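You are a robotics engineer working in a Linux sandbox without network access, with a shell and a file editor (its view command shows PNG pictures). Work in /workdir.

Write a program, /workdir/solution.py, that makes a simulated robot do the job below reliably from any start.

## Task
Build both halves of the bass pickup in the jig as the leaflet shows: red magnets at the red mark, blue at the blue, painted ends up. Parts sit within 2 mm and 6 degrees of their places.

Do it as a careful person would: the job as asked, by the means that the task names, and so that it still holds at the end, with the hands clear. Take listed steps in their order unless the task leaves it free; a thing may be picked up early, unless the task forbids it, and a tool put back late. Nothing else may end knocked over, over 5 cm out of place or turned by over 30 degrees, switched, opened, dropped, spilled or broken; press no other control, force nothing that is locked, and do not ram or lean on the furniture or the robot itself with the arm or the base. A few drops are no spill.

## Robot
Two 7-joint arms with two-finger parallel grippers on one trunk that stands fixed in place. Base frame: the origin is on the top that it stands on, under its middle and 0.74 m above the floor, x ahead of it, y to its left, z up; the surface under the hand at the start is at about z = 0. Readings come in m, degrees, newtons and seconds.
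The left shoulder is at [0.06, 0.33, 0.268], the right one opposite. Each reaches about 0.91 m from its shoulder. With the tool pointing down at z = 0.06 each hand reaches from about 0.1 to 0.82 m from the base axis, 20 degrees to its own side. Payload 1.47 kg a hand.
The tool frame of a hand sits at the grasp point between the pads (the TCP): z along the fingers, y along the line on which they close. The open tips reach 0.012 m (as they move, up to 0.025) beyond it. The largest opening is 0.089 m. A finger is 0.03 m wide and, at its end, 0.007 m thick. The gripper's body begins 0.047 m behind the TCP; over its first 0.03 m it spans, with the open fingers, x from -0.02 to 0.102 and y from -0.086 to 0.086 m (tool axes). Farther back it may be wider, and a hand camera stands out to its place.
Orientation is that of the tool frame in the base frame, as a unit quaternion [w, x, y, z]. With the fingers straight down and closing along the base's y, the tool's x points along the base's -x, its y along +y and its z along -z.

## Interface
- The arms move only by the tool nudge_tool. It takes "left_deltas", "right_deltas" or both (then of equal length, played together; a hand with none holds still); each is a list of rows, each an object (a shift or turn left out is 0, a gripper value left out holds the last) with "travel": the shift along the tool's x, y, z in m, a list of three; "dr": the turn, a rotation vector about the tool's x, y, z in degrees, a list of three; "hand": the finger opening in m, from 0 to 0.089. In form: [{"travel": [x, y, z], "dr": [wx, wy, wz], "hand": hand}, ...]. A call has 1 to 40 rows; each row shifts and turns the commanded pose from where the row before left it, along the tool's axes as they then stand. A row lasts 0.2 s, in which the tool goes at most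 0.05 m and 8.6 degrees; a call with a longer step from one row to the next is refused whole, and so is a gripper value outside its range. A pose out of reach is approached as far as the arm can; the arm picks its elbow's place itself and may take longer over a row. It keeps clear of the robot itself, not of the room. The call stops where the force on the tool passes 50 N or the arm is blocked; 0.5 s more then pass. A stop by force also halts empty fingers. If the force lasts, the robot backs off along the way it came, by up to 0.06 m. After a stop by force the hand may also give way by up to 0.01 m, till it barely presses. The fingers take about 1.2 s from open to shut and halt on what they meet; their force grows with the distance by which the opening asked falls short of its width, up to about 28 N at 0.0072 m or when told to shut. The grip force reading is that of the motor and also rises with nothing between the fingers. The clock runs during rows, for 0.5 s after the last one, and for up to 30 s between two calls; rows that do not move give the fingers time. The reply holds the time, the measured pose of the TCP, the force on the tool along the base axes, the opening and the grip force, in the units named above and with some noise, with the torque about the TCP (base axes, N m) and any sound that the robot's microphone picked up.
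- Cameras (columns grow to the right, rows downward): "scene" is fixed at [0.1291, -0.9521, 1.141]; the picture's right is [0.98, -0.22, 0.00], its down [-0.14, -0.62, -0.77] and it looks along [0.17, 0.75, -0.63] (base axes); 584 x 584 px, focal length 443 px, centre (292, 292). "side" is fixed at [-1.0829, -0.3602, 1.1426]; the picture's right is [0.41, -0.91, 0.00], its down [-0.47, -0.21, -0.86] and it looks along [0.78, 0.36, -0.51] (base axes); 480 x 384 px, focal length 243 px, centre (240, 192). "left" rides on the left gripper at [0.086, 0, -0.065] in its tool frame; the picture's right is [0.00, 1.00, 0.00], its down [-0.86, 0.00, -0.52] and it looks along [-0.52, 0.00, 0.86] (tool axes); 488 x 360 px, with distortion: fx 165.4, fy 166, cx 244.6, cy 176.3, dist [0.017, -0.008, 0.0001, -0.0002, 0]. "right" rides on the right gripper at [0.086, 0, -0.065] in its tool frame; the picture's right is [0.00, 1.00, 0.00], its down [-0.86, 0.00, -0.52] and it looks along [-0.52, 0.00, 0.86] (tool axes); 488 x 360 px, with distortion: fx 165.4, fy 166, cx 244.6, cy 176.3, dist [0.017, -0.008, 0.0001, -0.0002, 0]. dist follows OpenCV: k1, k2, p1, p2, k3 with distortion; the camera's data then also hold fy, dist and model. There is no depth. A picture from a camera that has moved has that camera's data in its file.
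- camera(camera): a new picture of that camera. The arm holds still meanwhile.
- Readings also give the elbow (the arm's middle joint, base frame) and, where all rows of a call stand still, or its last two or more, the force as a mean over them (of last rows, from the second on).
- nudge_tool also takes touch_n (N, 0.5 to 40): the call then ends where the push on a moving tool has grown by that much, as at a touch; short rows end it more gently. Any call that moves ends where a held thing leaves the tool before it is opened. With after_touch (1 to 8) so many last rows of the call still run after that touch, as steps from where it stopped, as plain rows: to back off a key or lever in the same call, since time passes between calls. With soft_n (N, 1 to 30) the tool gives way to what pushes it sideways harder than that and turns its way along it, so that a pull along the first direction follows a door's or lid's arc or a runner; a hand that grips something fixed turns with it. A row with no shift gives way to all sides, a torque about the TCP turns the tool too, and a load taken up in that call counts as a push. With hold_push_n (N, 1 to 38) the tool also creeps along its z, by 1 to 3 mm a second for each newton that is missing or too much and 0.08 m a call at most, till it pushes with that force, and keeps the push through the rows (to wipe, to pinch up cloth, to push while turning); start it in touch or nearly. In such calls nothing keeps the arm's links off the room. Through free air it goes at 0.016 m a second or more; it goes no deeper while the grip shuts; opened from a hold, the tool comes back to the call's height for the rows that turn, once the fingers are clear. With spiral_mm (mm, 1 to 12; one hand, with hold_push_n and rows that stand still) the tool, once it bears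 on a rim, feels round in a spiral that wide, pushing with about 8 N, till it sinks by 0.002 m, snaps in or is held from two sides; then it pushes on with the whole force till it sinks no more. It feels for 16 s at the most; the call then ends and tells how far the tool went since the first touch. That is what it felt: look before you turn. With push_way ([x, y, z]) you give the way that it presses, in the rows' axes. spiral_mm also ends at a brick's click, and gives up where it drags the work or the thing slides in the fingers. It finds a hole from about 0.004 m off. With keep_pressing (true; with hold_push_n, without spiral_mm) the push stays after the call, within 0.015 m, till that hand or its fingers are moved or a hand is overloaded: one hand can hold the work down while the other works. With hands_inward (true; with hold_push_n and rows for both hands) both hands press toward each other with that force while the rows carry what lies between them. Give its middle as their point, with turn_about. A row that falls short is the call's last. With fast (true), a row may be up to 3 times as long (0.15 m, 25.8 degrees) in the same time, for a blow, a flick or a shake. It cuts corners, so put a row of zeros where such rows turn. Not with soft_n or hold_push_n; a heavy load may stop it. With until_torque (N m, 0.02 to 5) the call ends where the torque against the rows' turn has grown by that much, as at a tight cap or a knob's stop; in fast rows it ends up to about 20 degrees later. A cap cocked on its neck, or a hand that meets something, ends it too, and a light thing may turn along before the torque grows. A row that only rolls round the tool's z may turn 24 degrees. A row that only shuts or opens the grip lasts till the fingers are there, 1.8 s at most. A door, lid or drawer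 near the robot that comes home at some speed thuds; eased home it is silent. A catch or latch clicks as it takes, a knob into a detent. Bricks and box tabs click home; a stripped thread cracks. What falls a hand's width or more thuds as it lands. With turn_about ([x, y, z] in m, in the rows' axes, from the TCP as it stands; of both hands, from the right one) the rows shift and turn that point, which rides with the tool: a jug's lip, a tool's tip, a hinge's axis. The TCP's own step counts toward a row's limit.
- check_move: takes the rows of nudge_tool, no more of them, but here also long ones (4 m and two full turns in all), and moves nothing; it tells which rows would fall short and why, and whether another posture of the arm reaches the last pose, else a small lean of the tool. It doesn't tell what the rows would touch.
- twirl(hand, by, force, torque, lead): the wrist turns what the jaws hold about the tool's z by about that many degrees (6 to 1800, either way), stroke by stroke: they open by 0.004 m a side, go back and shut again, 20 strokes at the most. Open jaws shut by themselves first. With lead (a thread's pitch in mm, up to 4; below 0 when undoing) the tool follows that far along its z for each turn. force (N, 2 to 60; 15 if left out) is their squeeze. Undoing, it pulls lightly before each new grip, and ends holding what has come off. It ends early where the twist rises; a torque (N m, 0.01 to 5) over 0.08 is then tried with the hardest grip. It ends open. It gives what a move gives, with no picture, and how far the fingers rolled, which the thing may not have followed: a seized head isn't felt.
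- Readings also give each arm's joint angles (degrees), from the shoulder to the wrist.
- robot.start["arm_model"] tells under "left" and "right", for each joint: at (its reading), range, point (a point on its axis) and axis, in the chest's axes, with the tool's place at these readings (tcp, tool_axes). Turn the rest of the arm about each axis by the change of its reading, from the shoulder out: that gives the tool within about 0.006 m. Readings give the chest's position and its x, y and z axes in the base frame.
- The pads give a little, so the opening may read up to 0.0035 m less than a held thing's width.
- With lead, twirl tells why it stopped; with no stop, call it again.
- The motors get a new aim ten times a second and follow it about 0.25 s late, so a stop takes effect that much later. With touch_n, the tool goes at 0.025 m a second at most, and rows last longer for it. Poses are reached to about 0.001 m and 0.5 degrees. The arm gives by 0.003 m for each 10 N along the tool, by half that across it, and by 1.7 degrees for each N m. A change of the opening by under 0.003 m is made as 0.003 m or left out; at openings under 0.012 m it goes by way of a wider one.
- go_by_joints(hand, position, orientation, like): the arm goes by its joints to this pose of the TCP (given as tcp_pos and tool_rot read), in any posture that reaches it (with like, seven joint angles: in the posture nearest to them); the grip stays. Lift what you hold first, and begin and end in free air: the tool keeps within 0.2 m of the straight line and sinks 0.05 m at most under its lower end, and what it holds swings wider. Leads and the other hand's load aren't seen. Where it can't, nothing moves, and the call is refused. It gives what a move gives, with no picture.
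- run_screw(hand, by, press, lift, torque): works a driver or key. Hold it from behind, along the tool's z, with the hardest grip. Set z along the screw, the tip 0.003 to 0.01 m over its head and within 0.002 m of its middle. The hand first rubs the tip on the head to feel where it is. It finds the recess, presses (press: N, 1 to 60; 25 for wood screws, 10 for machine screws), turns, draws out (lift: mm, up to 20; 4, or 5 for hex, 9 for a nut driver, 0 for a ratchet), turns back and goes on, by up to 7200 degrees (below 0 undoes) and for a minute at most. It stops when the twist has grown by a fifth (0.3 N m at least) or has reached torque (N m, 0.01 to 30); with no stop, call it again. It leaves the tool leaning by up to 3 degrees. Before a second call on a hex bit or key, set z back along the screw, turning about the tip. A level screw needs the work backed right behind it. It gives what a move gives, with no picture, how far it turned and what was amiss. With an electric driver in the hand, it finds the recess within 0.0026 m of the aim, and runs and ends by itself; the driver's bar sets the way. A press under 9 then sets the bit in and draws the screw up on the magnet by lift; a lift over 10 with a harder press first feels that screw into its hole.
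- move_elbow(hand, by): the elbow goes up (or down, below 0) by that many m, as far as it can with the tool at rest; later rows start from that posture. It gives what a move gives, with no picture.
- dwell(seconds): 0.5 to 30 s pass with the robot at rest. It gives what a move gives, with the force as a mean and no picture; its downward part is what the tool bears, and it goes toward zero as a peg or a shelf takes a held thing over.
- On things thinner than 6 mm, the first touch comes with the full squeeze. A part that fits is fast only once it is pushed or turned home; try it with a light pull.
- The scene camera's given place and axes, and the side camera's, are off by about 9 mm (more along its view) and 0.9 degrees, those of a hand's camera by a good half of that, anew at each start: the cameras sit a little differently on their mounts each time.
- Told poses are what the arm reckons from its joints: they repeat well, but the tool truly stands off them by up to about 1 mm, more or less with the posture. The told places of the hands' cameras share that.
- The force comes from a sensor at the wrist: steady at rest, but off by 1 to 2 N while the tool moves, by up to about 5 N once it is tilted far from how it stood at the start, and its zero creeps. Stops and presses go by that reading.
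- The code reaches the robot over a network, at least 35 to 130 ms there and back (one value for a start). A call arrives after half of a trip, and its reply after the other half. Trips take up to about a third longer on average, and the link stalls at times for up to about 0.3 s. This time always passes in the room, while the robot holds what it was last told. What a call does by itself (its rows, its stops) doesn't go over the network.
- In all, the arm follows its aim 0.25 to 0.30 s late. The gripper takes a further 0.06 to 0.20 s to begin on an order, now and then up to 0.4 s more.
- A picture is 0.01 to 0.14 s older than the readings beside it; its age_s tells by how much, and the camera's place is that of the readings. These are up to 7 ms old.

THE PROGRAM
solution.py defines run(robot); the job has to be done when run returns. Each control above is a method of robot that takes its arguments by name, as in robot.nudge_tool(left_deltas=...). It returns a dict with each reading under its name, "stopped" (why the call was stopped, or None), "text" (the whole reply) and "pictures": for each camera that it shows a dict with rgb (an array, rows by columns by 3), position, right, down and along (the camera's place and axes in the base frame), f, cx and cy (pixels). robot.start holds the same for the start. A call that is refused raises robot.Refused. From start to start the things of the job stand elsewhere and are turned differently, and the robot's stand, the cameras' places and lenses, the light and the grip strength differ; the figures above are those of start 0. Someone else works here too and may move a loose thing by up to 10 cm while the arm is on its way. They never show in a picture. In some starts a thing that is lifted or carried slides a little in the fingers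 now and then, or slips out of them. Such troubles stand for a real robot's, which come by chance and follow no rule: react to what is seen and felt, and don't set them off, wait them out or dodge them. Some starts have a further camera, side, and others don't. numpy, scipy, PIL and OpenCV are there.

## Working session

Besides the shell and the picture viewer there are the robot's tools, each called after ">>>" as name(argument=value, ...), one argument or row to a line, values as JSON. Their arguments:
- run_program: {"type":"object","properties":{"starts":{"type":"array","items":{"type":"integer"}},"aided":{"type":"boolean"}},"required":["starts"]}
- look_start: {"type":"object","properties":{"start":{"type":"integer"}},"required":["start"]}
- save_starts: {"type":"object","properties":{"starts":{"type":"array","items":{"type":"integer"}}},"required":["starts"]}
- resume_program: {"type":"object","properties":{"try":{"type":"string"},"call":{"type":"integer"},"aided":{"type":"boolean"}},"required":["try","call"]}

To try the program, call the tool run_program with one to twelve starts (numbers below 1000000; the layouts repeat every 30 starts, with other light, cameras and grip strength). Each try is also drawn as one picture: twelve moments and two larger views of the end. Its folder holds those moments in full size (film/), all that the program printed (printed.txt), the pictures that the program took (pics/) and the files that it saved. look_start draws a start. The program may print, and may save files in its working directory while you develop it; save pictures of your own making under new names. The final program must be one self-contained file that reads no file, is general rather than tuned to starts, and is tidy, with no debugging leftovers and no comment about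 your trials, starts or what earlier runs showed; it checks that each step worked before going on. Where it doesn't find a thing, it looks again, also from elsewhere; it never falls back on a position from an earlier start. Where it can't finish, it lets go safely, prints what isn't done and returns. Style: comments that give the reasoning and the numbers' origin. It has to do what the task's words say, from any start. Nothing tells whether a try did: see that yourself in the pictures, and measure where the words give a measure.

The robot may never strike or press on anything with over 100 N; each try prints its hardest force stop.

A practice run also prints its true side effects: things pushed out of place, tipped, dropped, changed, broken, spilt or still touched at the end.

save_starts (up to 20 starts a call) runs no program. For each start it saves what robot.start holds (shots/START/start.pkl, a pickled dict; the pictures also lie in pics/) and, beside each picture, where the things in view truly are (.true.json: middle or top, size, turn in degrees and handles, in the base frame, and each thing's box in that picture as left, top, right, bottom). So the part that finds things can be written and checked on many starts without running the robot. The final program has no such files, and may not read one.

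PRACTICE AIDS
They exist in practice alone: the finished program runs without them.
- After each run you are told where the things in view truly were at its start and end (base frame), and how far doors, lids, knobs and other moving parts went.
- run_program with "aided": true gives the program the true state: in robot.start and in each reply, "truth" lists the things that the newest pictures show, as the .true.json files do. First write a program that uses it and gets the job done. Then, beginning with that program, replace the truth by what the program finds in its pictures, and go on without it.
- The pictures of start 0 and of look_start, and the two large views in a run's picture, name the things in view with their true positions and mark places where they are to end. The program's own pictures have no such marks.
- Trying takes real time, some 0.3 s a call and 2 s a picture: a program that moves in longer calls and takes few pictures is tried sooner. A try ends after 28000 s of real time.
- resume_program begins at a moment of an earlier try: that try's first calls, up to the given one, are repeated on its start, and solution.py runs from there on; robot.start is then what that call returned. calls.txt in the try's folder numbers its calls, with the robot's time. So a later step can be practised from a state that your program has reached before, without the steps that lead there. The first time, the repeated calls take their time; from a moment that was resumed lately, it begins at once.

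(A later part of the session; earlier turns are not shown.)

```bash
cd /workdir && cat src/f_job.py
```

```text
# --------------------------------------------------------------------------- the job

HOVER = 0.048       # finger tips at this height clear everything on the bench
STATIONS = {"left": (0.02, 0.155, 0.29, 0.425), "right": (-0.115, -0.25, -0.385, -0.52)}
SWEEPS = ((0.285, 0.0), (0.23, 0.04), (0.31, -0.04))    # the camera's x and a sideways shift, by turns
PATIENCE = 20       # setbacks in all
# Where to try next, in mm along the tool's x and y, if a part lands on a rim. The holes and
# nests catch 0.7 mm; the arm scatters by half of that, and the camera is least sure along x.
SEARCH = ((0, 0), (0, 0), (1, 0), (-1, 0), (0, 0.8), (0, -0.8), (2, 0), (-2, 0))


def survey_pose(arm, x, y):
    """Leaning by 15 degrees, the camera looks nearly straight down from 0.245 m and takes in
    a strip 0.3 m deep. The fingers stay above the clutter at the bench's ends. Out there the
    hand turns outward, which keeps its last joint off the limit."""
    yaw = arm.outward * max(arm.outward * heading([x, y] - arm.column) + 20, 0)
    axes = pointing_down(yaw) @ about_y(15)
    return Pose([x, y, 0] - axes @ arm.eye, axes).at_height(0.16)


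def looking_at(point, yaw, z):
    """A pose from which the camera sees a point clear of the fingers."""
    axes = pointing_down(yaw)
    return Pose(point - axes[:, 0] * 0.03, axes).at_height(z)


class Job:
    def __init__(self, robot):
        self.arms = [Arm(robot, side) for side in ("left", "right")]
        self.bench = Bench(self.arms)
        self.busy = self.arms[0]        # the arm that is at work; the other one waits aside
        self.load = self.grip = None    # what it holds, and how
        self.sweeps = self.fumbles = 0

    # ---- taking turns

    def other(self, arm):
        return self.arms[arm is self.arms[0]]

    def park(self, arm):
        """Turned outward and back, an arm leaves the other one most room at its column."""
        if arm.aim.p[0] > -0.2:
            arm.go(Pose([-0.27, 0.7 * arm.outward, 0.3], pointing_down(-110 * arm.outward)))

    def use(self, arm):
        self.park(self.other(arm))
        self.busy = arm

    @contextlib.contextmanager
    def trying(self, arm, tool):
        """If the work at a tool pose fails, another one is preferred next time. Slips come by chance."""
        try:
            yield
        except Setback as setback:
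            if not isinstance(setback, Slip):
                self.bench.failed.append((arm, tool))
            raise

    # ---- looking

    def sweep(self):
        """Pictures along the whole bench, from other places each time."""
        x, shift = SWEEPS[self.sweeps % len(SWEEPS)]
        self.sweeps += 1
        views = []
        for arm, order in ((self.busy, 1), (self.other(self.busy), -1)):
            self.use(arm)
            for y in STATIONS[arm.side][::order]:
                arm.go(survey_pose(arm, x, y + shift), hand=OPEN)
                views.append(arm.look())
        return views

    def calibrate(self, arm, survey):
        """The cameras sit up to a centimetre off their told places. Seen from three sides and
        heights, the jig's labels tell by how much; seen from far aside, also the camera's roll."""
        self.use(arm)
        views = [view for view in survey if view.arm is arm and label_pixels(view) is not None]
        for yaw, z in ((0, 0.08), (90 * arm.outward, 0.07), (180, 0.10)):
            poses = [looking_at(self.bench.jig.p, yaw + swing, z) for swing in (0, 30, -30)]
            arm.go(min(poses, key=lambda pose: (not arm.can_descend_to(pose), max(strain(arm, pose), 3))), hand=OPEN)
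            views.append(arm.look())
        jig = calibrate_on(views, self.bench.jig)
        if jig.match < 0.8:
            arm.mount = np.zeros(6)
            raise Setback(f"the {arm.side} camera could not be calibrated")
        self.bench.jig, arm.calibrated = jig, True

    def find_jig(self, views):
        guesses = [guess for guess in map(jig_in, views) if guess]
        for guess in guesses + [self.bench.jig] * bool(self.bench.jig):
            seated = [Thing(slot.kind, guess @ self.bench.place_of(slot)) for slot in self.bench.slots if slot.filled]
            close = [view.past(seated, 2 * MM) for view in nearest_views(views, guess.p)]
            pose = best_fit(close, flat_shape("jig"), around(guess), leeway(4, 4, 2, 0, 0, 3))
            if pose.match > 0.6 or not close[0].arm.calibrated:
                self.bench.jig = (pose if close[0].arm.calibrated else guess).at_height(JIG_TOP)
                return
        raise Setback("the jig is not in sight")

    def sight_jig(self, views):
        """The jig in close pictures. What is measured against it in the same pictures is
        free of the errors in the arm's readings."""
        views = [view.past(self.bench.seated(), 2 * MM) for view in views]
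        jig = best_fit(views, flat_shape("jig"), around(self.bench.jig), leeway(3, 3, 1, 0.3, 0.3, 2))
        if jig.match < 0.6 or jig.seen < 0.12:
            raise Setback("the jig is not where it was")
        self.bench.jig = jig.levelled().at_height(JIG_TOP)
        return jig

    def sight_coil(self, views, jig, half):
        """Follow a coil within the play of its nest."""
        bench, top = self.bench, UP * TOP["coil"]
        coil = fit(views, flat_shape("coil", bench.open_holes(half)), jig @ bench.coils[half].shifted(top),
                   leeway(0.7, 0.7, 0.2, 0, 0, 1), (2.5, 1.5, 1.5))
        if coil.match > 0.5:
            bench.coils[half] = (jig.inv() @ coil).levelled().at_height(0)

    def take_stock(self):
        """Find the jig, the stand and every part that is not in its place yet."""
        bench, views = self.bench, self.sweep()
        self.find_jig(views)
        for arm in (self.busy, self.other(self.busy)):
            if not arm.calibrated:
                self.calibrate(arm, views)
        self.audit()
        wanted = [slot.kind for slot in bench.missing()]
        found = [thing for part in ("plate", "coil", "cover") if part in wanted
                 for thing in find_parts(views, part, wanted.count(part), bench.is_loose)]
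        bench.stand = find_stand(views) or bench.stand
        coils = [Box(thing.kind, thing.pose) for thing in found + bench.seated() if thing.part == "coil"]
        for colour in set(wanted) & set(COLOURS):       # a glint on a coil's copper can pass for red paint
            found += [thing for thing in find_magnets(views, colour, bench.jig, bench.floor_under)
                      if bench.is_loose(thing) and clearance(thing.pose([CAP]), coils) > 1.5 * MM]
        # A cover that sits askew on its coil shows no dark holes; it is looked for there.
        for slot in bench.slots:
            if slot.kind == "cover" and slot.tried and not slot.filled:
                found.append(Thing("cover", bench.jig @ bench.place_of(slot)))
                found[-1].pose.match = 0.45
        for thing in found:
            thing.pose.match -= 0.35 * sum(np.linalg.norm(thing.pose.p - ghost) < 0.008 for ghost in bench.ghosts)
        # There are no spare parts, so of each kind only the likeliest count.
        bench.loose = [thing for part in dict.fromkeys(wanted) for thing in distinct(
            [thing for thing in found if thing.part == part], 0.005, 0)[:wanted.count(part)]]

    def is_seated(self, views, jig, slot):
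        """Whether pictures show the slot's part in its place, well within 2 mm and 6 degrees."""
        bench = self.bench
        if slot.kind in COLOURS:
            want = jig @ bench.place_of(slot)
            pose = fit(views, magnet_shape(slot.kind), want, leeway(1, 1, swell=BLEED), (2.5, 1.5, 1.5))
        else:
            want = jig @ Pose(NEST[slot.half] + UP * TOP[slot.kind])
            holes = bench.open_holes(slot.half) if slot.kind == "coil" else ()
            pose = best_fit(views, flat_shape(slot.kind, holes), around(want, 1.5 * MM), leeway(1.5, 1.5, 1.5, 3, 3, 3))
        off = want.inv() @ pose
        lift = abs(off.R[2, :2] * SIZE[slot.kind][:2]).max()        # an end or side on a bracket stands 3 mm high
        good = convinces(slot.kind, pose) and abs(off.p).max() < 1.6 * MM and lift < 2.2 * MM and abs(off.yaw) < 4
        # An empty nest has much the same outline as a plate.
        good = good and (slot.kind in COLOURS or any(kind_by_colour(view, want) == slot.kind for view in views))
        if good and slot.kind == "coil":
            self.sight_coil(views, jig, slot.half)
        return good

    def audit(self):
        """Look at each half again, to see which of its topmost parts are in their places."""
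        for half in COLOURS:
            slots = [slot for slot in self.bench.slots if slot.half == half and slot.tried and not slot.buried]
            doubtful = slots
            # Seen along the row, a magnet that stands on the coil would pass for one in the next hole.
            poses = [looking_at(self.bench.jig(NEST[half]), self.bench.jig.yaw + yaw, 0.085)
                     for yaw in (50, 130, 230, 310)]
            choices = sorted(itertools.product(self.arms, poses), key=lambda choice: (
                strain(*choice) + 3 * (choice[0] is not self.busy) + angle_between(choice[0].aim, choice[1]) / 100))
            choices = [(arm, pose) for arm, pose in choices if arm.can_descend_to(pose)]
            for arm, pose in choices[:2]:       # a doubt has to stand from a second side
                if doubtful:
                    self.use(arm)
                    arm.go(pose, hand=OPEN)
                    views = arm.look_twice()
                    jig = self.sight_jig(views)
                    doubtful = [slot for slot in doubtful if not self.is_seated(views, jig, slot)]
            for slot in slots:
                slot.filled = False
                if slot not in doubtful:
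                    self.bench.fill(slot)

    # ---- taking

    def sight_part(self, view, thing):
        """A loose part from close by, just before it is taken."""
        shape = loose_shape(thing.kind, thing.lies)
        if thing.lies:
            pose = best_fit([view], shape, around(thing.pose), leeway(0, 3, 3, 8, swell=BLEED))
            turned = fit_lying([view], thing.kind, pose(CAP))
            pose = turned if turned.match > pose.match + 0.05 else pose
        elif thing.kind in COLOURS:
            pose = best_fit([view], shape, around(thing.pose), leeway(3, 3, swell=BLEED))
        else:
            pose = fit_flat([view], thing.kind, thing.pose)
        if thing.kind == "plate" and pose.tilt < 1:
            # Bright brass looks larger, and so up to 2.5 mm nearer. Tips that aim that much too
            # high ride over a plate, so its height is taken from what it rests on.
            floor = self.bench.floor_under(pose.p)
            for top in np.add([floor] if floor else [0, BOARD_TOP, RISER_TOP], SIZE["plate"][2]):
                if abs(pose.p[2] - top) < 3.5 * MM:
                    pose = fit([view], shape, pose.at_height(top), leeway(3, 3, 0.5, 0, 0, 4, BLEED))
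        # A coil is as long and as wide as a plate.
        if not convinces(thing.kind, pose) or (thing.kind == "plate" and kind_by_colour(view, pose) == "coil"):
            self.bench.ghosts.append(thing.pose.p)
            raise Setback(f"a {thing} is not where it was")
        thing.pose = pose

    def close_on(self, arm, thing, grip):
        """Slide the open fingers along the thing and shut them. Returns the grip as it came out."""
        hold = thing.pose @ grip.held.inv()
        arm.move(hold.backed((hold.inv() @ arm.aim).p[2] * -1))
        arm.feel(hold, 4, slow=0.010)
        if (hold.inv() @ arm.pose).p[2] < -3.5 * MM:
            raise Setback(f"the fingers met something on their way to a {thing}")
        held = arm.pose.inv() @ thing.pose
        arm.grip(0)
        if not -4 * MM < arm.opening - grip.width < 2 * MM:     # the pads give by up to 3.5 mm
            arm.grip(max(grip.opening, arm.opening + 6 * MM))
            raise Setback(f"the fingers did not get hold of a {thing}")
        grip = copy.copy(grip)      # shutting has centred and squared the thing between the pads
        grip.held = Pose([held.p[0], grip.held.p[1], held.p[2]], grip.held.R)
        return grip

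    def take(self, plan):
        """Pick a thing up, unless it turns out to need another plan."""
        arm, thing, grip = plan.arm, plan.thing, plan.grip
        self.use(arm)
        thing.pose.R = plan.pose.R
        hold = thing.pose @ grip.held.inv()
        height = max(HOVER - hold(grip.fingers)[:, 2].min(), 0.022)
        with contextlib.suppress(OutOfReach), self.trying(arm, hold):
            arm.go(hold.backed(height / -hold.R[2, 2]), then=[hold], hand=grip.opening)
            self.sight_part(arm.look(), thing)
            seen = thing.pose @ grip.held.inv()
            if np.linalg.norm(seen.p - hold.p) < 0.012 and angle_between(seen, hold) < 25:
                self.grip, self.load = self.close_on(arm, thing, grip), thing
        if self.load:
            self.fumbles = 0
            self.bench.loose.remove(thing)
            arm.lift(arm.aim.p[2] + 0.02)       # a magnet has to come straight out of its hole

    def offer(self):
        """Hold the load out so that the side that is to be its top faces the other arm: aslant
        for a quarter turn, level for half a turn. Returns it as that arm is to take it."""
        arm, load = self.busy, self.load
        if load.lies:
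            arm.go(Pose([0.28, 0, 0.10], pointing_down(90 * arm.outward) @ about_y(50)))
            return Thing(load.kind, arm.pose @ self.grip.held)
        # The other hand spreads wider round these, so the camera has to hang away from it.
        upturned = load.kind == "upturned cover"
        arm.go(Pose([0.30, 0, 0.18], pointing_down(-90 * arm.outward) @ about_y(-90 if upturned else -50)))
        middle = arm.pose(self.grip.held(-UP * SIZE[load.kind][2] / 2))
        along, up = -arm.outward * arm.pose.R[:, 1], arm.pose.R[:, 2] if upturned else -arm.pose.R[:, 0]
        return Thing(load.part, Pose(middle + up * SIZE[load.part][2] / 2, np.c_[along, np.cross(up, along), up]))

    def sight_offer(self, views, thing):
        """The part in the other hand. A cover that lay on its edge may show its open side."""
        kinds = (thing.part, "upturned cover") if thing.part == "cover" else (thing.kind,)
        loose = leeway(2, 2, 2, swell=BLEED) if thing.kind in COLOURS else leeway(2, 3, 3, 3)
        thing = max((Thing(kind, best_fit(views, loose_shape(kind), around(thing.pose), loose)) for kind in kinds),
                    key=lambda thing: thing.pose.match)
        if thing.pose.match < 0.5:
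            raise Setback(f"the {thing} is not where the other hand should hold it")
        return thing

    def hand_over(self, slot):
        """No single hand can stand a part up that lies on its side or upside down. So one
        hand holds it out, and the other takes it as if it stood."""
        giver, taker, given = self.busy, self.other(self.busy), self.grip
        thing = self.offer()
        _, grip = self.bench.taking_grip(taker, thing, slot)
        hold = thing.pose @ grip.held.inv()
        taker.go(hold.backed(0.10), then=[hold], hand=grip.opening)
        try:
            views = []
            for aside, back in ((0.04, 0.04), (-0.04, 0.04), (0, 0.014)):       # from either side, for the depth
                taker.move(thing.pose @ grip.held.inv() @ Pose([0, aside, -back]), step=0.02)
                views.append(taker.look())
                if len(views) > 1:
                    thing = self.sight_offer(views, thing)
            grip = self.close_on(taker, thing, grip)
        except Setback:
            taker.move(taker.aim.backed(0.10), step=0.02)
            raise
        self.busy, self.grip, self.load = taker, grip, Thing(thing.kind, thing.pose.levelled())
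        giver.grip(given.opening)
        giver.move(giver.aim.backed(0.08), step=0.02)
        self.park(giver)

    # ---- placing

    def sight_load(self, view, doubt):
        """Where the load sits in the hand. Mostly as it was taken, but it may have slid."""
        kind, held = self.load.kind, self.grip.held
        if view.arm.opening < self.grip.width - 4 * MM:
            raise Slip(f"a {self.load} has slipped out of the hand")
        shape = loose_shape(kind, body=True)
        if kind in COLOURS:
            # One view can't tell a magnet's depth, and a shadow on it looks like a shift. So
            # the grip's own figures stand until a miss gives reason to doubt them.
            pose = fit([view], shape, view.tool @ held, leeway(0.2, 0.2), (1.5, 1.5))
            slides = [held.varied([x * MM, 0, 0, 0, np.radians(pitch), 0])
                      for x in (0, 3, -3) for pitch in (0, 12, -12) if doubt and pose.match < 0.45]
            loose = leeway(1.5, 0.4, 0, 0, 5)
        else:
            pose = fit([view], shape, view.tool @ held, leeway(1, 1, 1, 0.3, 0.3, 1, BLEED * (kind == "plate")))
            slides = [held.shifted([x * MM, 0, z * MM]) for x in (0, 4, -4) for z in (0, 3, -3)]
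            loose = leeway(3, 3, 3, 3, 8, 2)
        if pose.match < 0.8 and slides:
            slid = best_fit([view], shape, [view.tool @ slide for slide in slides], loose)
            pose = slid if slid.match > pose.match + 0.15 else pose
        if pose.match < 0.4 and kind not in COLOURS:
            raise Setback(f"a {self.load} does not sit in the hand as it should")
        return view.tool.inv() @ pose

    def let_go(self, opening):
        arm = self.busy
        if arm.aim.p[2] < arm.pose.p[2] + 0.5 * MM:     # tips that bear on something jam as they open
            arm.lift(arm.pose.p[2] + MM)
        arm.grip(opening)
        self.load = None
        arm.lift(arm.aim.p[2] + 0.012)

    def try_in(self, slot, spin, attempt):
        """Line the load up by sight and lower it by touch. Returns whether it went in."""
        arm, kind = self.busy, slot.kind
        view = arm.look()
        held = self.sight_load(view, attempt > 0)
        view = view.past([Thing(kind, view.tool @ held)], MM)
        jig = self.sight_jig([view])
        if kind in COLOURS:
            self.sight_coil([view], jig, slot.half)
        goal = (jig @ self.bench.place_of(slot).spun(spin)).raised(LET_GO[kind]) @ held.inv()
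        goal = goal.shifted(about_z(goal.yaw)[:, :2] @ SEARCH[attempt] * MM)
        drop = RIM[kind] - LET_GO[kind]
        arm.settle(goal.raised(drop + 2 * MM))
        # A magnet is let go on its way down; the rest is set down, and the arm gives 2 mm at 7 N.
        beyond = 0 if kind in COLOURS else 2.5 * MM
        arm.feel(arm.aim.at_height(goal.p[2] - beyond), 7, step=MM)
        short = arm.pose.p[2] - goal.p[2]
        if short < 1.8 * MM:
            return True
        arm.lift(goal.p[2] + max(drop, short) + 0.007)
        if kind in COLOURS and short > drop + 1.5 * MM and not attempt:      # it has slid down
            self.grip.held = self.grip.held.shifted([0, 0, min(short - drop, 6 * MM)])
        return False

    def seat(self, slot):
        """Carry the load to its slot, put it in and check it."""
        arm, bench, kind = self.busy, self.bench, slot.kind
        _, target = bench.easiest(arm, self.grip, self.load, bench.ways_in(self.load, slot))
        if target is None:
            raise Setback(f"the way is not free for {slot}")
        spin = round(((bench.jig @ bench.place_of(slot)).inv() @ target).yaw)
        goal = target @ self.grip.held.inv()
        with self.trying(arm, goal):
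            above = goal.raised(RIM[kind] - LET_GO[kind] + 0.008)
            arm.go(above.raised(0.016), then=[goal])        # high enough for a load that has slid down
            arm.move(above, step=4 * MM, touch_n=10)
            slot.tried = True
            if not any(self.try_in(slot, spin, attempt) for attempt in range(len(SEARCH))):
                self.put_aside()        # it may sit askew in the fingers, so it is taken anew
                raise Setback(f"{slot} would not go in")
        self.let_go(self.grip.width + 0.007)
        bench.fill(slot)        # if in doubt, until the audit says otherwise from two sides
        backs = [arm.aim.shifted(-arm.aim.R[:, 0] * by).at_height(0.09) for by in (0.02, 0)]
        arm.move(arm.first_in_reach(backs), hand=0.05)
        views = arm.look_twice()
        jig = self.sight_jig(views)
        if kind in COLOURS:
            self.sight_coil(views, jig, slot.half)
        if not self.is_seated(views, jig, slot):
            raise Setback(f"{slot} does not seem to sit right")

    def put_aside(self):
        arm, bench, thing = self.busy, self.bench, self.load
        _, target = bench.easiest(arm, self.grip, thing, bench.spare_places(thing))
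        if target is None:
            raise Setback("there is no spare place")
        goal = target @ self.grip.held.inv()
        with self.trying(arm, goal):
            arm.go(goal.raised(0.025), then=[goal])
            self.sight_jig([arm.look().past([Thing(thing.kind, arm.pose @ self.grip.held)], 2 * MM)])
        arm.feel(goal.raised(-0.004), 3, slow=0.012)
        self.let_go(self.grip.width + 0.007)
        thing.pose, target.match = target, 1.0
        bench.loose.append(thing)

    # ---- the whole

    def advance(self, slot):
        """One move toward filling a slot."""
        if not self.load:
            plan, slot = self.bench.best_plan(slot, self.busy)
            self.take(plan)
        if not self.load:
            return
        wanted = slot is not None and self.load.part == slot.kind and self.fumbles < 3
        if wanted and self.grip.to_pass:
            self.hand_over(slot)
        if wanted and self.load.upright:
            self.seat(slot)
        else:
            self.put_aside()

    def recover(self):
        """After a setback: get clear, and look again at whatever may have changed."""
        for arm in self.arms:
            arm.rise()
        arm = self.busy
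        if self.load:
            arm.grip(0)     # a stop by force halts the fingers; empty ones now shut
            if arm.opening < self.grip.width - 4 * MM:
                self.load = None
        if not self.load:
            self.take_stock()
            return
        self.fumbles += 1
        self.use(arm)
        # The jig may have been moved. It is looked at from two places that this arm can reach.
        x = SWEEPS[self.fumbles % len(SWEEPS)][0]
        poses = [survey_pose(arm, x, self.bench.jig.p[1] + arm.outward * by) for by in (0, 0.08, 0.16, 0.24)]
        views = []
        for pose in poses:
            if len(views) < 2:
                with contextlib.suppress(OutOfReach):
                    arm.go(pose)
                    views.append(arm.look())
        if views:
            self.find_jig(views)

    def build(self):
        for _ in range(PATIENCE):
            try:
                self.recover()
                for _ in range(3 * len(self.bench.slots)):      # a part may need a second plan and a move aside
                    if self.bench.missing():
                        self.advance(self.bench.missing()[0])
                self.audit()
                if not self.bench.missing():
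                    return
            except Setback as setback:
                print(f"{setback}; looking again")

    def set_down(self):
        """The last resort: lower the load where the hand is."""
        self.busy.feel(self.busy.aim.at_height(tip_reach(0)), 3)
        self.let_go(self.grip.width + 0.007)

    def finish(self):
        """Leave nothing in the hands, and the hands clear of the work."""
        for step in (self.put_aside, self.set_down):
            try:
                if self.load:
                    step()
            except Setback as setback:
                print(setback)
        try:
            self.park(self.busy)
        except Setback as setback:
            print(setback)


def run(robot):
    job = Job(robot)
    job.build()
    job.finish()
    missing = [str(slot) for slot in job.bench.missing()]
    print("Not done: " + "; ".join(missing) if missing else "Both halves are built.")
```

```bash
cd /workdir && cat src/c_view.py
```

```text
# --------------------------------------------------------------------------- pictures

class View:
    """One picture of a hand's camera, with the geometry that goes with it."""

    def __init__(self, picture, arm):
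        self.arm, self.tool = arm, arm.pose
        self.rgb = picture["rgb"].astype(np.float32)
        self.focal = np.array([picture["f"], picture.get("fy", picture["f"])])
        self.centre = np.array([picture["cx"], picture["cy"]])
        self.dist = np.array(picture.get("dist", np.zeros(5)))
        u, _, vt = np.linalg.svd(np.transpose([picture[k] for k in ("right", "down", "along")]))
        # The picture's own position is rounded to 1 mm; the tool's reading is ten times finer.
        self.told = Pose(self.tool(arm.eye), u @ vt)
        # What blocks the view, as boxes (a frame and two corners): each finger and its knuckle.
        half, tip = arm.opening / 2, tip_reach(arm.opening)
        self.blinds = [(self.tool, [-0.0158, side * (half + 0.3 * MM), -0.06], [0.0158, side * (half + thick), end])
                       for side in (1, -1) for thick, end in ((0.011, tip + 0.5 * MM), (0.045, tip - 0.036))]

    def past(self, things, margin):
        """The same view, for whatever shows past some things."""
        view = copy.copy(self)
        view.blinds = self.blinds + [(thing.pose, corners(thing.kind).min(0) - margin,
                                      corners(thing.kind).max(0) + margin) for thing in things]
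        return view

    def camera(self, mount=None):
        return self.told.varied(self.arm.mount if mount is None else mount)

    def project(self, points, mount=None):
        camera = self.camera(mount)
        local = (np.asarray(points) - camera.p) @ camera.R
        flat = np.clip(local[..., :2] / np.maximum(local[..., 2:], 1e-4), -2.2, 2.2)
        x, y = flat[..., 0], flat[..., 1]
        k1, k2, p1, p2, k3 = self.dist
        r2 = np.minimum(x * x + y * y, 4.0)
        radial = 1 + r2 * (k1 + r2 * (k2 + r2 * k3))
        bent = np.stack([x * radial + 2 * p1 * x * y + p2 * (r2 + 2 * x * x),
                         y * radial + 2 * p2 * x * y + p1 * (r2 + 2 * y * y)], -1)
        return bent * self.focal + self.centre

    def rays(self, pixels):
        matrix = np.diag([*self.focal, 1.0])
        matrix[:2, 2] = self.centre
        flat = cv2.undistortPoints(np.reshape(pixels, (-1, 1, 2)).astype(float), matrix, self.dist)
        return np.c_[flat[:, 0], np.ones(len(flat))] @ self.camera().R.T

    def on_level(self, pixels, z):
        """Where the pixels' rays meet the level z."""
        origin, rays = self.camera().p, self.rays(pixels)
        return origin + rays * ((z - origin[2]) / np.minimum(rays[:, 2:], -1e-6))

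    def sample(self, pixels, image=None):
        image = self.rgb if image is None else image
        grid = np.asarray(pixels, np.float32).reshape(-1, pixels.shape[-2], 2)
        values = cv2.remap(image, grid, None, cv2.INTER_CUBIC, borderMode=cv2.BORDER_REPLICATE)
        return values.reshape(pixels.shape[:-1] + image.shape[2:])

    def sees(self, points):
        """Which points lie in the picture and are not hidden."""
        pixels = self.project(points)
        height, width = self.rgb.shape[:2]
        seen = (pixels.min(-1) > 4) & (pixels[..., 0] < width - 5) & (pixels[..., 1] < height - 75)
        for frame, *ends in self.blinds:
            eye = frame.inv()(self.camera().p)
            way = frame.inv()(points) - eye
            way[abs(way) < 1e-9] = 1e-9
            a, b = ((corner - eye) / way for corner in ends)
            enter, leave = np.minimum(a, b).max(-1), np.maximum(a, b).min(-1)
            seen &= (enter > leave) | (enter > 1)
        return seen


# --------------------------------------------------------------------------- fitting outlines

# Colour keys: the weights for red, green and blue under which a shape is brighter than
# what lies around it. ANY takes an edge between any two colours.
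ANY = np.zeros(3)
BRIGHT = np.ones(3) / np.sqrt(3)
DARK = -BRIGHT
PAINT = {"red": unit([1.0, -1.45, 0.45]), "blue": unit([0.35, -1.35, 1.0])}


def edges(points, tangents, inside, key):
    """Samples of an outline, one to a row: place, direction, a point inside, colour key."""
    points = np.asarray(points, float)
    return np.hstack([np.broadcast_to(part, points.shape) for part in (points, tangents, inside, key)])


def oblong(length, width, key, middle=(0, 0, 0), corner=3 * MM):
    """The straight sides of a level rectangle, sampled every 2.5 mm."""
    sides = []
    for along, across, span, reach in ((0, 1, length, width), (1, 0, width, length)):
        steps = np.linspace(corner - span / 2, span / 2 - corner, int(span / 0.0025) - 1)
        for sign in (1, -1):
            points = np.outer(steps, np.eye(3)[along]) + np.eye(3)[across] * sign * reach / 2
            sides.append(edges(points + middle, np.eye(3)[along], middle, key))
    return np.vstack(sides)


def arc(middle, radius, key, start=0.0, span=2 * np.pi, count=16, inside=None):
    angle = start + span * (np.arange(count) + 0.5) / count
    cos, sin = np.cos(angle), np.sin(angle)
    return edges(np.c_[cos, sin, 0 * cos] * radius + middle, np.c_[-sin, cos, 0 * cos],
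                 middle if inside is None else inside, key)


def find_edges(view, pose, outline, reach, swell):
    """For each visible sample: its place, the edge pixel found within `reach` px across the
    outline (grown by `swell` px), the direction across, and whether there was an edge at all."""
    outline = outline[view.sees(pose(outline[:, :3]))]
    points, keys = outline[:, :3], outline[:, 9:]
    if not len(points):
        return points, np.zeros((0, 2)), np.zeros((0, 2)), np.zeros(0, bool)
    pixels = view.project(pose(points))
    along = view.project(pose(points + outline[:, 3:6] * 1e-4)) - pixels
    along /= np.maximum(np.linalg.norm(along, axis=1, keepdims=True), 1e-9)
    across = along[:, ::-1] * [1, -1]
    across *= np.sign(((pixels - view.project(pose(outline[:, 6:9]))) * across).sum(1))[:, None]
    pixels = pixels + across * swell
    steps = np.arange(-reach - 1, reach + 1.01, 0.25)
    lines = pixels[:, None] + across[:, None] * steps[:, None]
    profile = sum(view.sample(lines + k * along[:, None]) for k in (-0.7, 0, 0.7)) / 3
    slope = ndimage.gaussian_filter1d(profile, 2.0, axis=1, order=1) * 4
    strength = np.where(keys.any(1)[:, None], -(slope * keys[:, None]).sum(2),
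                        np.linalg.norm(slope, axis=2))
    peaks = (strength == ndimage.maximum_filter1d(strength, 3, axis=1)) & (abs(steps) <= reach)
    best = np.clip((strength * peaks * np.exp(-(steps / reach) ** 2)).argmax(1), 1, len(steps) - 2)
    rows = np.arange(len(points))
    a, b, c = (strength[rows, best + k] for k in (-1, 0, 1))
    offset = steps[best] + 0.125 * np.clip((a - c) / np.minimum(a - 2 * b + c, -1e-9), -1, 1)
    found = peaks[rows, best] & (b > 2.5)       # grain alone gives up to 2 levels a pixel
    return points, pixels + across * offset[:, None], across, found


def leeway(x=0.0, y=0.0, z=0.0, roll=0.0, pitch=0.0, yaw=0.0, swell=0.0):
    """How far a pose may be off along and about its own axes, in mm and degrees, and by how
    many pixels the thing may look larger or smaller all round."""
    return np.maximum(np.r_[np.array([x, y, z]) * MM, np.radians([roll, pitch, yaw]), swell], 1e-7)


MOUNT_LEEWAY = leeway(6, 6, 6, 0.6, 0.6, 0.6)[:6]       # the makers' figures for a hand's camera
BLEED = 0.6     # in a soft picture, what is bright spreads by up to a pixel into what is dark


def fit(views, shape, guess, loose, reaches=(4, 2.5, 1.5, 1.5), calibrate=False):
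    """The pose at which a shape's outline lies best on the edges in the views.

    `shape(eye)` gives the outline as seen from a point in its own frame. With `calibrate`
    the camera's mount is solved for, too. The pose gets a `match`: the share of the visible
    outline that lies within 0.8 px of an edge, and `seen`: the share that is visible."""
    arm = views[0].arm
    scale = np.r_[loose, MOUNT_LEEWAY] if calibrate else loose
    state = np.r_[np.zeros(7), arm.mount / MOUNT_LEEWAY] if calibrate else np.zeros(7)

    def misfit(state, pairs):
        change, swell, mount = np.split(state * scale, [6, 7])
        pose, mount = guess.varied(change), mount if calibrate else None
        return swell + np.concatenate([((view.project(pose(points), mount) - pixels) * across).sum(1)
                                       for view, (points, pixels, across, _) in zip(views, pairs)])

    for reach in reaches:
        pose, swell = guess.varied((state * scale)[:6]), state[6] * scale[6]
        outlines = [shape(pose.inv()(view.camera().p)) for view in views]
        pairs = [find_edges(view, pose, outline, reach, swell) for view, outline in zip(views, outlines)]
        found = np.concatenate([pair[3] for pair in pairs])
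        error = misfit(state, pairs)
        slopes = np.transpose([(misfit(state + step * 1e-6 / scale, pairs) - error) * size / 1e-6
                               for step, size in zip(np.eye(len(state)), scale)])
        change = np.zeros(len(state))
        for tolerance in np.geomspace(reach, max(0.35, reach / 5), 5):
            # Stray edges weigh little. Neighbouring samples share their errors, so each
            # counts as good to 0.6 px only, though it scatters by 0.2.
            weight = found / (1 + ((error + slopes @ change) / tolerance) ** 2) / 0.6 ** 2
            change = -np.linalg.solve(slopes.T @ (slopes * weight[:, None]) + np.eye(len(state)),
                                      slopes.T @ (error * weight) + state)
        state = state + change
        if calibrate:
            arm.mount = state[7:] * MOUNT_LEEWAY
    pose = guess.varied((state * scale)[:6])
    pose.match = np.sum(found & (abs(misfit(state, pairs)) < 0.8)) / max(len(found), 1)
    pose.seen = len(found) / sum(map(len, outlines))
    return pose


# --------------------------------------------------------------------------- the things
# Sizes in m, measured by triangulation. A thing's frame has its origin in the middle of its
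# top face (for a magnet: of its painted end), z up and x along its length.

COLOURS = ("red", "blue")
SIZE = {"plate": (0.056, 0.026, 0.002), "coil": (0.056, 0.026, 0.016), "cover": (0.061, 0.031, 0.014),
        "jig": (0.190, 0.130, 0.018), "stand": (0.140, 0.096, 0.018),
        "bracket": (0.012, 0.034, 0.005),
        "red": (0.008, 0.008, 0.020), "blue": (0.008, 0.008, 0.020),
        "coil on edge": (0.056, 0.016, 0.026), "cover on edge": (0.061, 0.014, 0.031),
        "upturned cover": (0.061, 0.031, 0.014)}
# How a part may come to rest after a fall. Plates and coils are the same either way up.
TUMBLED = {"coil on edge": "coil", "cover on edge": "cover", "upturned cover": "cover"}
COVER_DEPTH = 0.0125
JIG_TOP, BOARD_TOP, RISER_TOP, STAND_HOLE_FLOOR = SIZE["jig"][2], 0.008, 0.016, 0.012
BRACKETS = np.array([[x, 0, SIZE["bracket"][2]] for x in (-0.026, 0.026)])    # from a nest's middle
NEST = {"red": np.array([-0.040, 0.022, 0]), "blue": np.array([0.040, -0.022, 0])}
MARK = {"red": np.array([-0.040, 0.051, 0]), "blue": np.array([0.040, -0.051, 0])}
MARK_SIZE = (0.062, 0.014)
HOLES = np.outer([-0.018, -0.006, 0.006, 0.018], [1, 0, 0])
HOLE_RADIUS = {"coil": 0.0041, "cover": 0.0044}
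STAND_HOLES = np.array([[x, y, 0] for x in (-0.048, -0.016, 0.016, 0.048) for y in (-0.026, 0.026)])
MAGNET_RADIUS, MAGNET_LENGTH = 0.004, 0.020
BAND = (0.001, 0.0045)      # the paint's full width lies this far below the chamfered end
CAP = -UP * np.mean(BAND)

OUTLINE = {
    "jig": np.vstack([oblong(*MARK_SIZE, PAINT[c], MARK[c] + 0.3 * MM * UP, 1.5 * MM) for c in COLOURS]),
    "plate": oblong(0.0555, 0.0256, ANY),       # its edges are rounded off a little
    "upturned cover": oblong(0.061, 0.031, BRIGHT),
    "cover on edge": oblong(0.059, 0.014, BRIGHT),
    "coil on edge": oblong(0.052, 0.0135, ANY, -1.5 * MM * UP),     # the copper between its flanges
    **{kind: oblong(*SIZE[kind][:2], ANY) for kind in ("coil", "cover", "stand")},
}


def flat_shape(kind, holes=()):
    """The outline of a thing's top face, with those of its four holes that are open."""
    outline = np.vstack([OUTLINE[kind], *(arc(hole, HOLE_RADIUS[kind], DARK) for hole in holes)])
    return lambda eye: outline


def upturned_shape(eye):
    """The outline of a cover's rim, and of as much of its holes as shows through it."""
    holes = np.vstack([arc(hole - UP * COVER_DEPTH, HOLE_RADIUS["cover"], ANY) for hole in HOLES])
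    at_rim = holes[:, :3] + (eye - holes[:, :3]) * COVER_DEPTH / (eye[2] + COVER_DEPTH)
    shows = (abs(at_rim) < np.divide(SIZE["cover"], 2) - 2 * MM).all(1)
    return np.vstack([OUTLINE["upturned cover"], holes[shows]])


def magnet_shape(colour, body=False):
    """The outline of a magnet's painted end and, with `body`, of its bare steel too."""
    def shape(eye):
        facing = np.arctan2(eye[1], eye[0])
        near, far = facing - np.pi / 2, facing + np.pi / 2
        key = PAINT[colour]
        parts = [arc(-UP * BAND[0], MAGNET_RADIUS, key, far if eye[2] > 0 else near, np.pi, 10, CAP),
                 arc(-UP * BAND[1], MAGNET_RADIUS, key, near, np.pi, 10, CAP)]
        for side in (near, far):
            rim = np.array([np.cos(side), np.sin(side), 0]) * MAGNET_RADIUS
            parts.append(edges(rim - np.outer(np.linspace(*BAND, 3), UP), UP, CAP, key))
            if body:
                parts.append(edges(rim - np.outer(np.linspace(0.35, 0.9, 8), UP * MAGNET_LENGTH), UP, CAP, ANY))
        if body:
            parts.append(arc(-UP * (MAGNET_LENGTH - BAND[0]), MAGNET_RADIUS, ANY,
                             far if eye[2] < -MAGNET_LENGTH else near, np.pi, 6, CAP))
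        return np.vstack(parts)
    return shape


def loose_shape(kind, body=False):
    if kind in COLOURS:
        return magnet_shape(kind, body)
    if kind == "upturned cover":
        return upturned_shape
    return flat_shape(kind, HOLES if kind in HOLE_RADIUS else ())


def convinces(kind, pose):
    """Whether a close-up fit shows the part. Stray edges make up 0.6 of a large outline at the most."""
    return pose.match > (0.5 if kind in COLOURS else 0.65)


def name_of(part):
    return f"{part} magnet" if part in COLOURS else part


class Thing:
    def __init__(self, kind, pose):
        self.kind, self.pose, self.part = kind, pose, TUMBLED.get(kind, kind)

    def __str__(self):
        return name_of(self.part)

    @property
    def lies(self):
        """Whether it is a magnet on its side."""
        return bool(self.kind in COLOURS and self.pose.tilt > 45)

    @property
    def upright(self):
        return not self.lies and self.kind not in TUMBLED


def corners(kind):
    return np.array(list(itertools.product((-0.5, 0.5), (-0.5, 0.5), (-1, 0)))) * SIZE[kind]


class Box:
    """The upright box round a thing, squared up with its longest level side."""

    def __init__(self, kind, pose):
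        self.axes = about_z(heading(pose.R[:, np.argmax(np.hypot(*pose.R[:2]) * SIZE[kind])]))
        points = pose(corners(kind)) @ self.axes
        self.low, self.high = points.min(0), points.max(0)
        self.bottom, self.top = self.low[2], self.high[2]

    def distance(self, points):
        """How far points lie beside the box, seen from above; below 0 within it."""
        local = (np.atleast_2d(points) @ self.axes)[:, :2]
        beyond = np.maximum(self.low[:2] - local, local - self.high[:2])
        return np.linalg.norm(beyond.clip(0), axis=1) + beyond.max(1).clip(None, 0)

    def filling(self):
        """Points all over its underside, 4 mm apart at most."""
        x, y = (np.linspace(a, b, int((b - a) / 0.004) + 2) for a, b in zip(self.low[:2], self.high[:2]))
        return np.array(list(itertools.product(x, y, [self.bottom]))) @ self.axes.T
```

```bash
cd /workdir && cat src/d_find.py
```

```text
# --------------------------------------------------------------------------- finding things

def paintedness(rgb, colour):
    """About 0.5 on the paint and below 0.1 on wood, copper, brass and anything grey."""
    r, g, b = np.moveaxis(rgb, -1, 0)
    if colour == "red":
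        return (r - g - 1.5 * np.maximum(g - b, 0)) / (r + 15)
    return (b - np.maximum(r, g) / 2 - r / 2) / (b + 15)


def label_pixels(view):
    """The middles of the jig's red and blue labels in a picture, or None."""
    found = {colour: [] for colour in COLOURS}
    # Bluish light tints the brackets beside the blue label, and glare pales both labels.
    for colour, threshold in itertools.product(COLOURS, (0.3, 0.2, 0.4, 0.14)):
        mask = ndimage.binary_closing(paintedness(view.rgb, colour) > threshold, iterations=2)
        blobs = ndimage.label(mask)[0]
        for index in np.flatnonzero(np.bincount(blobs.ravel()) > 60)[1:]:
            points = view.on_level(np.argwhere(blobs == index)[:, ::-1], JIG_TOP)[:, :2] / MM
            middle, sides, _ = cv2.minAreaRect(points.astype(np.float32))
            # Before the camera is calibrated, sizes may be off by a fifth.
            if np.allclose(sorted(sides, reverse=True), np.divide(MARK_SIZE, MM), rtol=0.2, atol=2):
                found[colour].append(np.r_[np.multiply(middle, MM), JIG_TOP])
    apart = np.linalg.norm(MARK["red"] - MARK["blue"])
    for pair in itertools.product(*found.values()):
        if abs(np.linalg.norm(pair[0] - pair[1]) / apart - 1) < 0.2:
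            return view.project(np.array(pair))
    return None


def jig_in(view):
    """The jig's rough pose from one picture, or None."""
    pixels = label_pixels(view)
    if pixels is None:
        return None
    red, blue = view.on_level(pixels, JIG_TOP)
    return Pose((red + blue) / 2, about_z(heading(blue - red) - heading(MARK["blue"])))


def calibrate_on(views, jig):
    """Solve for the jig's pose and the camera's mount from pictures at several turns of
    the hand: first by the labels' middles, then by their edges."""
    sightings = [(view, label_pixels(view)) for view in views]
    loose = leeway(20, 20, 0, 0, 0, 5)

    def misfit(state):
        marks = jig.varied(state[:6] * loose[:6])(list(MARK.values()))
        return np.concatenate([state, *((view.project(marks, state[6:] * MOUNT_LEEWAY) - pixels).ravel()
                                        for view, pixels in sightings if pixels is not None)])

    state = least_squares(misfit, np.zeros(12), loss="soft_l1", f_scale=2).x
    views[0].arm.mount = state[6:] * MOUNT_LEEWAY
    return fit(views, flat_shape("jig"), jig.varied(state[:6] * loose[:6]), loose,
               (6, 4, 3, 2, 1.5, 1.5), calibrate=True)


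def nearest_views(views, point, count=3):
    """The views that see a point from closest by. They are all of one arm, since the two
    arms' readings differ by a millimetre or two."""
    views = sorted(views, key=lambda view: (not view.sees(np.array([point]))[0],
                                            np.linalg.norm(view.told.p - point)))
    return [view for view in views if view.arm is views[0].arm][:count]


def colour_at(views, points):
    """The median colour at some points, in the first of the views that sees half of them."""
    for view in views:
        seen = view.sees(points)
        if seen.mean() >= 0.5:
            return np.median(view.sample(view.project(points[seen])), axis=0)
    return np.zeros(3)


class EdgeMap:
    """The edges in all views, laid on one level of the bench and sorted by direction.
    What really lies at that level adds up from view to view; the rest is smeared out."""

    CELL, SECTORS = 2 * MM, 8

    def __init__(self, views, z):
        eyes = np.array([view.told.p[:2] for view in views])
        self.z, self.corner = z, eyes.min(0) - 0.2
        x, y = (np.arange(a, b, self.CELL) for a, b in zip(self.corner, eyes.max(0) + 0.2))
        grid = np.stack(np.meshgrid(x, y, [z], indexing="ij"), -1)[:, :, 0]
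        total, weights = 0, 1e-3
        for view in views:
            picture = view.sample(view.project(grid))
            dx, dy = (cv2.Sobel(picture, -1, *order) / 8 for order in ((0, 1), (1, 0)))
            slopes = np.array([np.linalg.norm(dx * np.cos(a) + dy * np.sin(a), axis=2)
                               for a in np.arange(self.SECTORS) * np.pi / self.SECTORS])
            slopes = np.maximum(slopes - np.roll(slopes, self.SECTORS // 2, axis=0), 0)
            slopes = ndimage.maximum_filter(slopes, (1, 2, 2))
            way = view.told.p - grid
            weight = ndimage.binary_erosion(view.sees(grid), iterations=2) * (
                way[..., 2] / np.linalg.norm(way, axis=2)) ** 4      # steep views are the sharp ones
            total, weights = total + slopes / (slopes + 8) * weight, weights + weight
        self.strength = (total / np.maximum(weights, 0.1)).astype(np.float32)

    def oblongs(self, outline, count):
        """The poses at which a rectangle's outline lies best."""
        side = np.round(np.array([heading(np.cross(t, UP) * np.sign(np.cross(t, UP) @ p))
                                  for p, t in zip(outline[:, :3], outline[:, 3:6])])) % 360
        pad = int(np.linalg.norm(outline[:, :2], axis=1).max() / self.CELL) + 2
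        padded = np.pad(self.strength, ((0, 0), (pad, pad), (pad, pad)))
        rows, columns = self.strength.shape[1:]
        best, best_yaw = np.zeros((2, rows, columns), np.float32)
        for yaw in np.arange(0, 180, np.degrees(1.2 / pad)):
            sides = []
            for facing in np.unique(side):
                points = outline[side == facing, :3]
                points = points[np.linspace(0, len(points) - 1, 8).astype(int)] @ about_z(yaw).T
                plane = padded[round((facing + yaw) / 180 * self.SECTORS) % self.SECTORS]
                sides.append(sum(plane[i:i + rows, j:j + columns] for i, j in
                                 np.round(points[:, :2] / self.CELL).astype(int) + pad) / 8)
            score = (sum(sides) / 4 + np.minimum.reduce(sides)) / 2    # all four sides have to show
            best_yaw[score > best] = yaw
            best = np.maximum(best, score)
        peaks = np.argwhere((best == ndimage.maximum_filter(best, 7)) & (best > 0.2))
        poses = []
        for i, j in sorted(peaks, key=lambda peak: -best[tuple(peak)])[:count]:
            poses.append(Pose([*(self.corner + (np.array([i, j]) - 0.5) * self.CELL), self.z], about_z(best_yaw[i, j])))
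        return poses


def bench_picture(view, z, cell=MM):
    """The steep part of a view as a map of the level z: its points, colours and what is seen."""
    steps = np.arange(-1, 1, cell / (view.told.p[2] - z)) * (view.told.p[2] - z) * 1.1
    grid = np.stack(np.meshgrid(view.told.p[0] + steps, view.told.p[1] + steps, [z]), -1)[:, :, 0]
    return grid, view.sample(view.project(grid)), view.sees(grid)


def spots(image, radius, threshold):
    """Indices of the round bright spots in an image: where it curves down in every direction."""
    xx, xy, yy = (ndimage.gaussian_filter(image, 0.6 * radius, order) * (0.6 * radius) ** 2
                  for order in ((2, 0), (1, 1), (0, 2)))
    roundness = -(xx + yy) / 2 - np.hypot((xx - yy) / 2, xy)
    return np.argwhere((roundness == ndimage.maximum_filter(roundness, 5)) & (roundness > threshold))


def hole_rows(view):
    """Rows of four evenly spaced dark holes: the pixels of each row's middle and of its ends."""
    grid, colours, seen = bench_picture(view, 0.02)
    holes = np.array([grid[i, j] for i, j in spots(-np.log(colours.mean(2).clip(0) + 10), 4, 0.04)
                      if seen[i, j]]).reshape(-1, 3)
    rows = []
    for a, b in itertools.combinations(holes, 2):
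        if 0.027 < np.linalg.norm(b - a) < 0.045:       # 36 mm, seen at a slant or at another level
            inner = [np.linalg.norm(holes - (a + (b - a) * t), axis=1).min() for t in (1 / 3, 2 / 3)]
            if max(inner) < 2 * MM:
                rows.append(view.project(np.array([(a + b) / 2, a, b])))
    return rows


def paint_spots(view, colour, jig):
    """The pixels of lone spots of paint as large as a magnet's end. The lettering breaks
    the jig's label up into such spots, so the label is left out."""
    grid, colours, seen = bench_picture(view, JIG_TOP)
    seen &= (abs(jig.inv()(grid) - MARK[colour])[..., :2] > np.divide(MARK_SIZE, 2) + 2 * MM).any(-1)
    paint = paintedness(colours.clip(0), colour)
    ring = np.round(arc(0 * UP, 9, ANY)[:, :2]).astype(int)
    found = []
    for i, j in spots(np.maximum(paint, -0.1), 4, 0.03):
        around = paint[tuple(np.clip(ring + [i, j], 0, len(paint) - 1).T)]
        # A quarter of the ring round it may touch the paint of its neighbours.
        if seen[i, j] and paint[i, j] > 0.12 and np.sort(around)[-5] < 0.5 * paint[i, j]:
            found.append(view.project(grid[i, j])[None])
    return found


def triangulate(views, sightings):
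    """Points on the bench that two or more views agree on. `sightings` holds for each view a
    list of pixel arrays, whose first pixel counts. Yields each point and who saw it."""
    rays = [(view, pixels, view.camera().p, unit(view.rays(pixels[0])[0]))
            for view, seen in zip(views, sightings) for pixels in seen]
    squashes = [np.eye(3) - np.outer(ray[3], ray[3]) for ray in rays]

    def meet(group):
        point = np.linalg.solve(sum(squashes[i] for i in group),
                                sum(squashes[i] @ rays[i][2] for i in group))
        return point, max(np.linalg.norm(squashes[i] @ (point - rays[i][2])) for i in group)

    groups = []
    for pair in itertools.combinations(range(len(rays)), 2):
        a, b = (rays[i] for i in pair)
        if a[0] is not b[0] and a[3] @ b[3] < 0.97:      # rays under 14 degrees apart tell no height
            point, miss = meet(pair)
            if miss < 1.5 * MM and -0.003 < point[2] < 0.057:
                group = [i for i, ray in enumerate(rays)
                         if np.linalg.norm(squashes[i] @ (point - ray[2])) < 3 * MM]
                groups.append((-len({rays[i][0] for i in group}), miss, group))
    taken = set()
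    for _, _, group in sorted(groups):
        if taken.isdisjoint(group):
            taken.update(group)
            yield meet(group)[0], [rays[i][:2] for i in group]


def best_fit(views, shape, guesses, loose):
    """The best of the fits from several first guesses; a nearly perfect one ends the search."""
    poses = []
    for guess in guesses:
        poses.append(fit(views, shape, guess, loose))
        if poses[-1].match > 0.93:
            break
    return max(poses, key=lambda pose: pose.match)


def around(pose, spread=3 * MM):
    """First guesses that together catch a thing within 5 mm of a pose."""
    return [pose.shifted([x * spread, y * spread, 0]) for x in (0, -1, 1) for y in (0, -1, 1)]


def fit_flat(views, kind, guess):
    """A plate, coil or cover lies level, unless it fits clearly better leaning on an edge."""
    shape, level = loose_shape(kind), guess.levelled()
    pose = best_fit(views, shape, around(level), leeway(3, 3, 2, 0, 0, 4))
    if pose.match > 0.93:
        return pose
    wide = SIZE[kind][1] > SIZE[kind][2]        # on its edge, a part would sooner tip over than lean sideways
    leans = [level.varied(np.radians([0, 0, 0, *lean, 0])) for lean in [(18, 0), (-18, 0)] * wide + [(0, 12), (0, -12)]]
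    leaning = best_fit(views, shape, [guess, *leans], leeway(2, 2, 2, 12 * wide, 12, 4))
    return leaning if leaning.match > pose.match + 0.1 else pose


def distinct(things, apart, least):
    """Of things found twice, the better match counts."""
    kept = []
    for thing in sorted(things, key=lambda thing: -thing.pose.match):
        if thing.pose.match > least and all(np.hypot(*(thing.pose.p - other.pose.p)[:2]) > apart for other in kept):
            kept.append(thing)
    return kept


def brass(r, g, b):
    return (b < 0.5 * g) & (g > 0.66 * r)


def copper(r, g, b):
    return (b < 0.6 * g) & (g < 0.66 * r)


def cream(r, g, b):
    """Less yellow than the wood, and tinted neither like the jig nor like its labels."""
    return 0.72 * g < b < 1.03 * g and 0.85 * g < r < 1.15 * g


MATERIAL = {"plate": brass, "coil": copper, "cover": cream}


def kind_by_colour(view, pose):
    """What a top face is made of. A highlight may whiten much of a plate's brass; a coil is
    much darker than the bench, a cover brighter."""
    points = pose([[x, y, 0] for x in np.linspace(-0.024, 0.024, 9) for y in (-0.008, 0.008)])
    if np.mean(brass(*view.sample(view.project(points)).T) & view.sees(points)) > 0.3:
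        return "plate"
    return "cover" if colour_at([view], points).mean() > 0.8 * np.median(view.rgb) else "coil"


def find_holed(views, kind):
    """Upright coils or covers."""
    things = []
    for middle, seers in triangulate(views, [hole_rows(view) for view in views]):
        view, pixels = min(seers, key=lambda seer: np.linalg.norm(seer[0].told.p - middle))
        a, b = view.on_level(pixels[1:], middle[2])
        guess = Pose(middle, about_z(heading(b - a)))
        if kind_by_colour(view, guess) == kind:
            things.append(Thing(kind, fit_flat(nearest_views(views, middle), kind, guess)))
    return things


def find_faces(views, kind):
    """Parts that show no holes on top, by their outline and colour. They may lie on the bench,
    on the board, on the jig (where the plates' risers end, too) or on another part."""
    things = []
    for floor in (0, 0.009, 0.017, 0.026):
        for guess in EdgeMap(views, floor + SIZE[kind][2]).oblongs(OUTLINE[kind], 20):
            thing, close = Thing(kind, guess), nearest_views(views, guess.p)
            face = guess(np.array([[x, y, 0] for x in (-0.35, -0.1, 0.1, 0.35) for y in (-0.2, 0, 0.2)]) * SIZE[kind])
            # A highlight may whiten the face in one view, but not in all.
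            if any(MATERIAL[thing.part](*colour_at([view], face)) for view in close):
                thing.pose = fit_flat(close, kind, guess)
                if kind == "plate" or (thing.pose.match > 0.72 and thing.pose.seen > 0.8):
                    things.append(thing)
                if "on edge" in kind:       # the side of an upright part can pass for so plain a strip
                    thing.pose.match *= 0.8
    return things


def find_parts(views, part, count, is_loose):
    """Plates, coils or covers, however they lie. Tumbled ones are slow to find, and are
    looked for only if fewer than `count` upright ones are plain to see."""
    def counts(thing):      # the holes in an upturned cover's floor make it an upright one sunk into the bench
        return is_loose(thing) and thing.pose.p[2] > SIZE[thing.kind][2] - 3 * MM

    things = find_faces(views, part) if part == "plate" else find_holed(views, part)
    things = distinct(filter(counts, things), 0.02, 0.45)
    if sum(thing.pose.match > 0.88 for thing in things) < count:
        things += [thing for kind in TUMBLED if TUMBLED[kind] == part for thing in find_faces(views, kind)]
    return distinct(filter(counts, things), 0.02, 0.45)


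def find_stand(views):
    """The magnets' stand: an oblong of its size that is browner and darker than the bench."""
    for guess in EdgeMap(views, SIZE["stand"][2]).oblongs(OUTLINE["stand"], 6):
        close = nearest_views(views, guess.p)
        r, g, b = colour_at(close, guess(STAND_HOLES * [1, 0.3, 1]))
        if r > 1.1 * g and g > b and g < 0.85 * colour_at(close, guess(OUTLINE["stand"][:, :3] * 1.25))[1]:
            pose = fit(close, flat_shape("stand"), guess, leeway(3, 3, 2, 0, 0, 3))
            if pose.match > 0.5:
                return pose.at_height(SIZE["stand"][2])
    return None


def lying(cap, direction):
    """A magnet that lies with its paint at `cap`, pointing along a heading; its x points up."""
    axes = about_z(direction) @ about_y(90) @ about_z(180)
    return Pose(cap - axes @ CAP, axes)


def fit_lying(views, colour, cap):
    """The steel lies where a stripe beside the paint differs from both of its sides."""
    stripe = np.array([[[0, y, -d] for d in np.linspace(0.008, 0.018, 6)] for y in (0, 0.0062, -0.0062)])

    def contrast(pose):
        middle, left, right = np.concatenate([view.sample(view.project(pose(stripe))) for view in views], 1)
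        return np.minimum(*(np.linalg.norm(middle - side, axis=1) for side in (left, right))).mean()

    guess = max((lying(cap, direction) for direction in range(0, 360, 6)), key=contrast)
    return fit(views, magnet_shape(colour, True), guess, leeway(0, 1.5, 1.5, 6, swell=BLEED), (2.5, 1.5, 1.5))


def find_magnets(views, colour, jig, floor_under):
    """A survey's heights are good to 3 mm. That tells a magnet that stands (paint 17 mm above
    its floor) from one that lies (4 mm) and from those printed on the leaflet."""
    things = []
    for cap, seers in triangulate(views, [paint_spots(view, colour, jig) for view in views]):
        close = nearest_views([view for view, _ in seers], cap)
        pose = fit(close, magnet_shape(colour), Pose(cap - CAP), leeway(2, 2, 2, swell=BLEED), (2, 1.5, 1.5))
        r, g, _ = colour_at(close, arc(cap * [1, 1, 0] + UP * BOARD_TOP, 0.012, ANY)[:, :3])
        floor = max(floor_under(pose.p), BOARD_TOP if g > 1.3 * r else 0)      # the board is green
        height = pose(CAP)[2] - floor
        if -0.003 < height < 0.011:
            things.append(Thing(colour, fit_lying(close, colour, np.r_[cap[:2], floor + MAGNET_RADIUS])))
        elif 0.011 <= height < 0.023:
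            match, pose = pose.match, pose.at_height(floor + MAGNET_LENGTH)
            pose.match = match
            things.append(Thing(colour, pose))
    return distinct(things, 0.005, 0.35)
```

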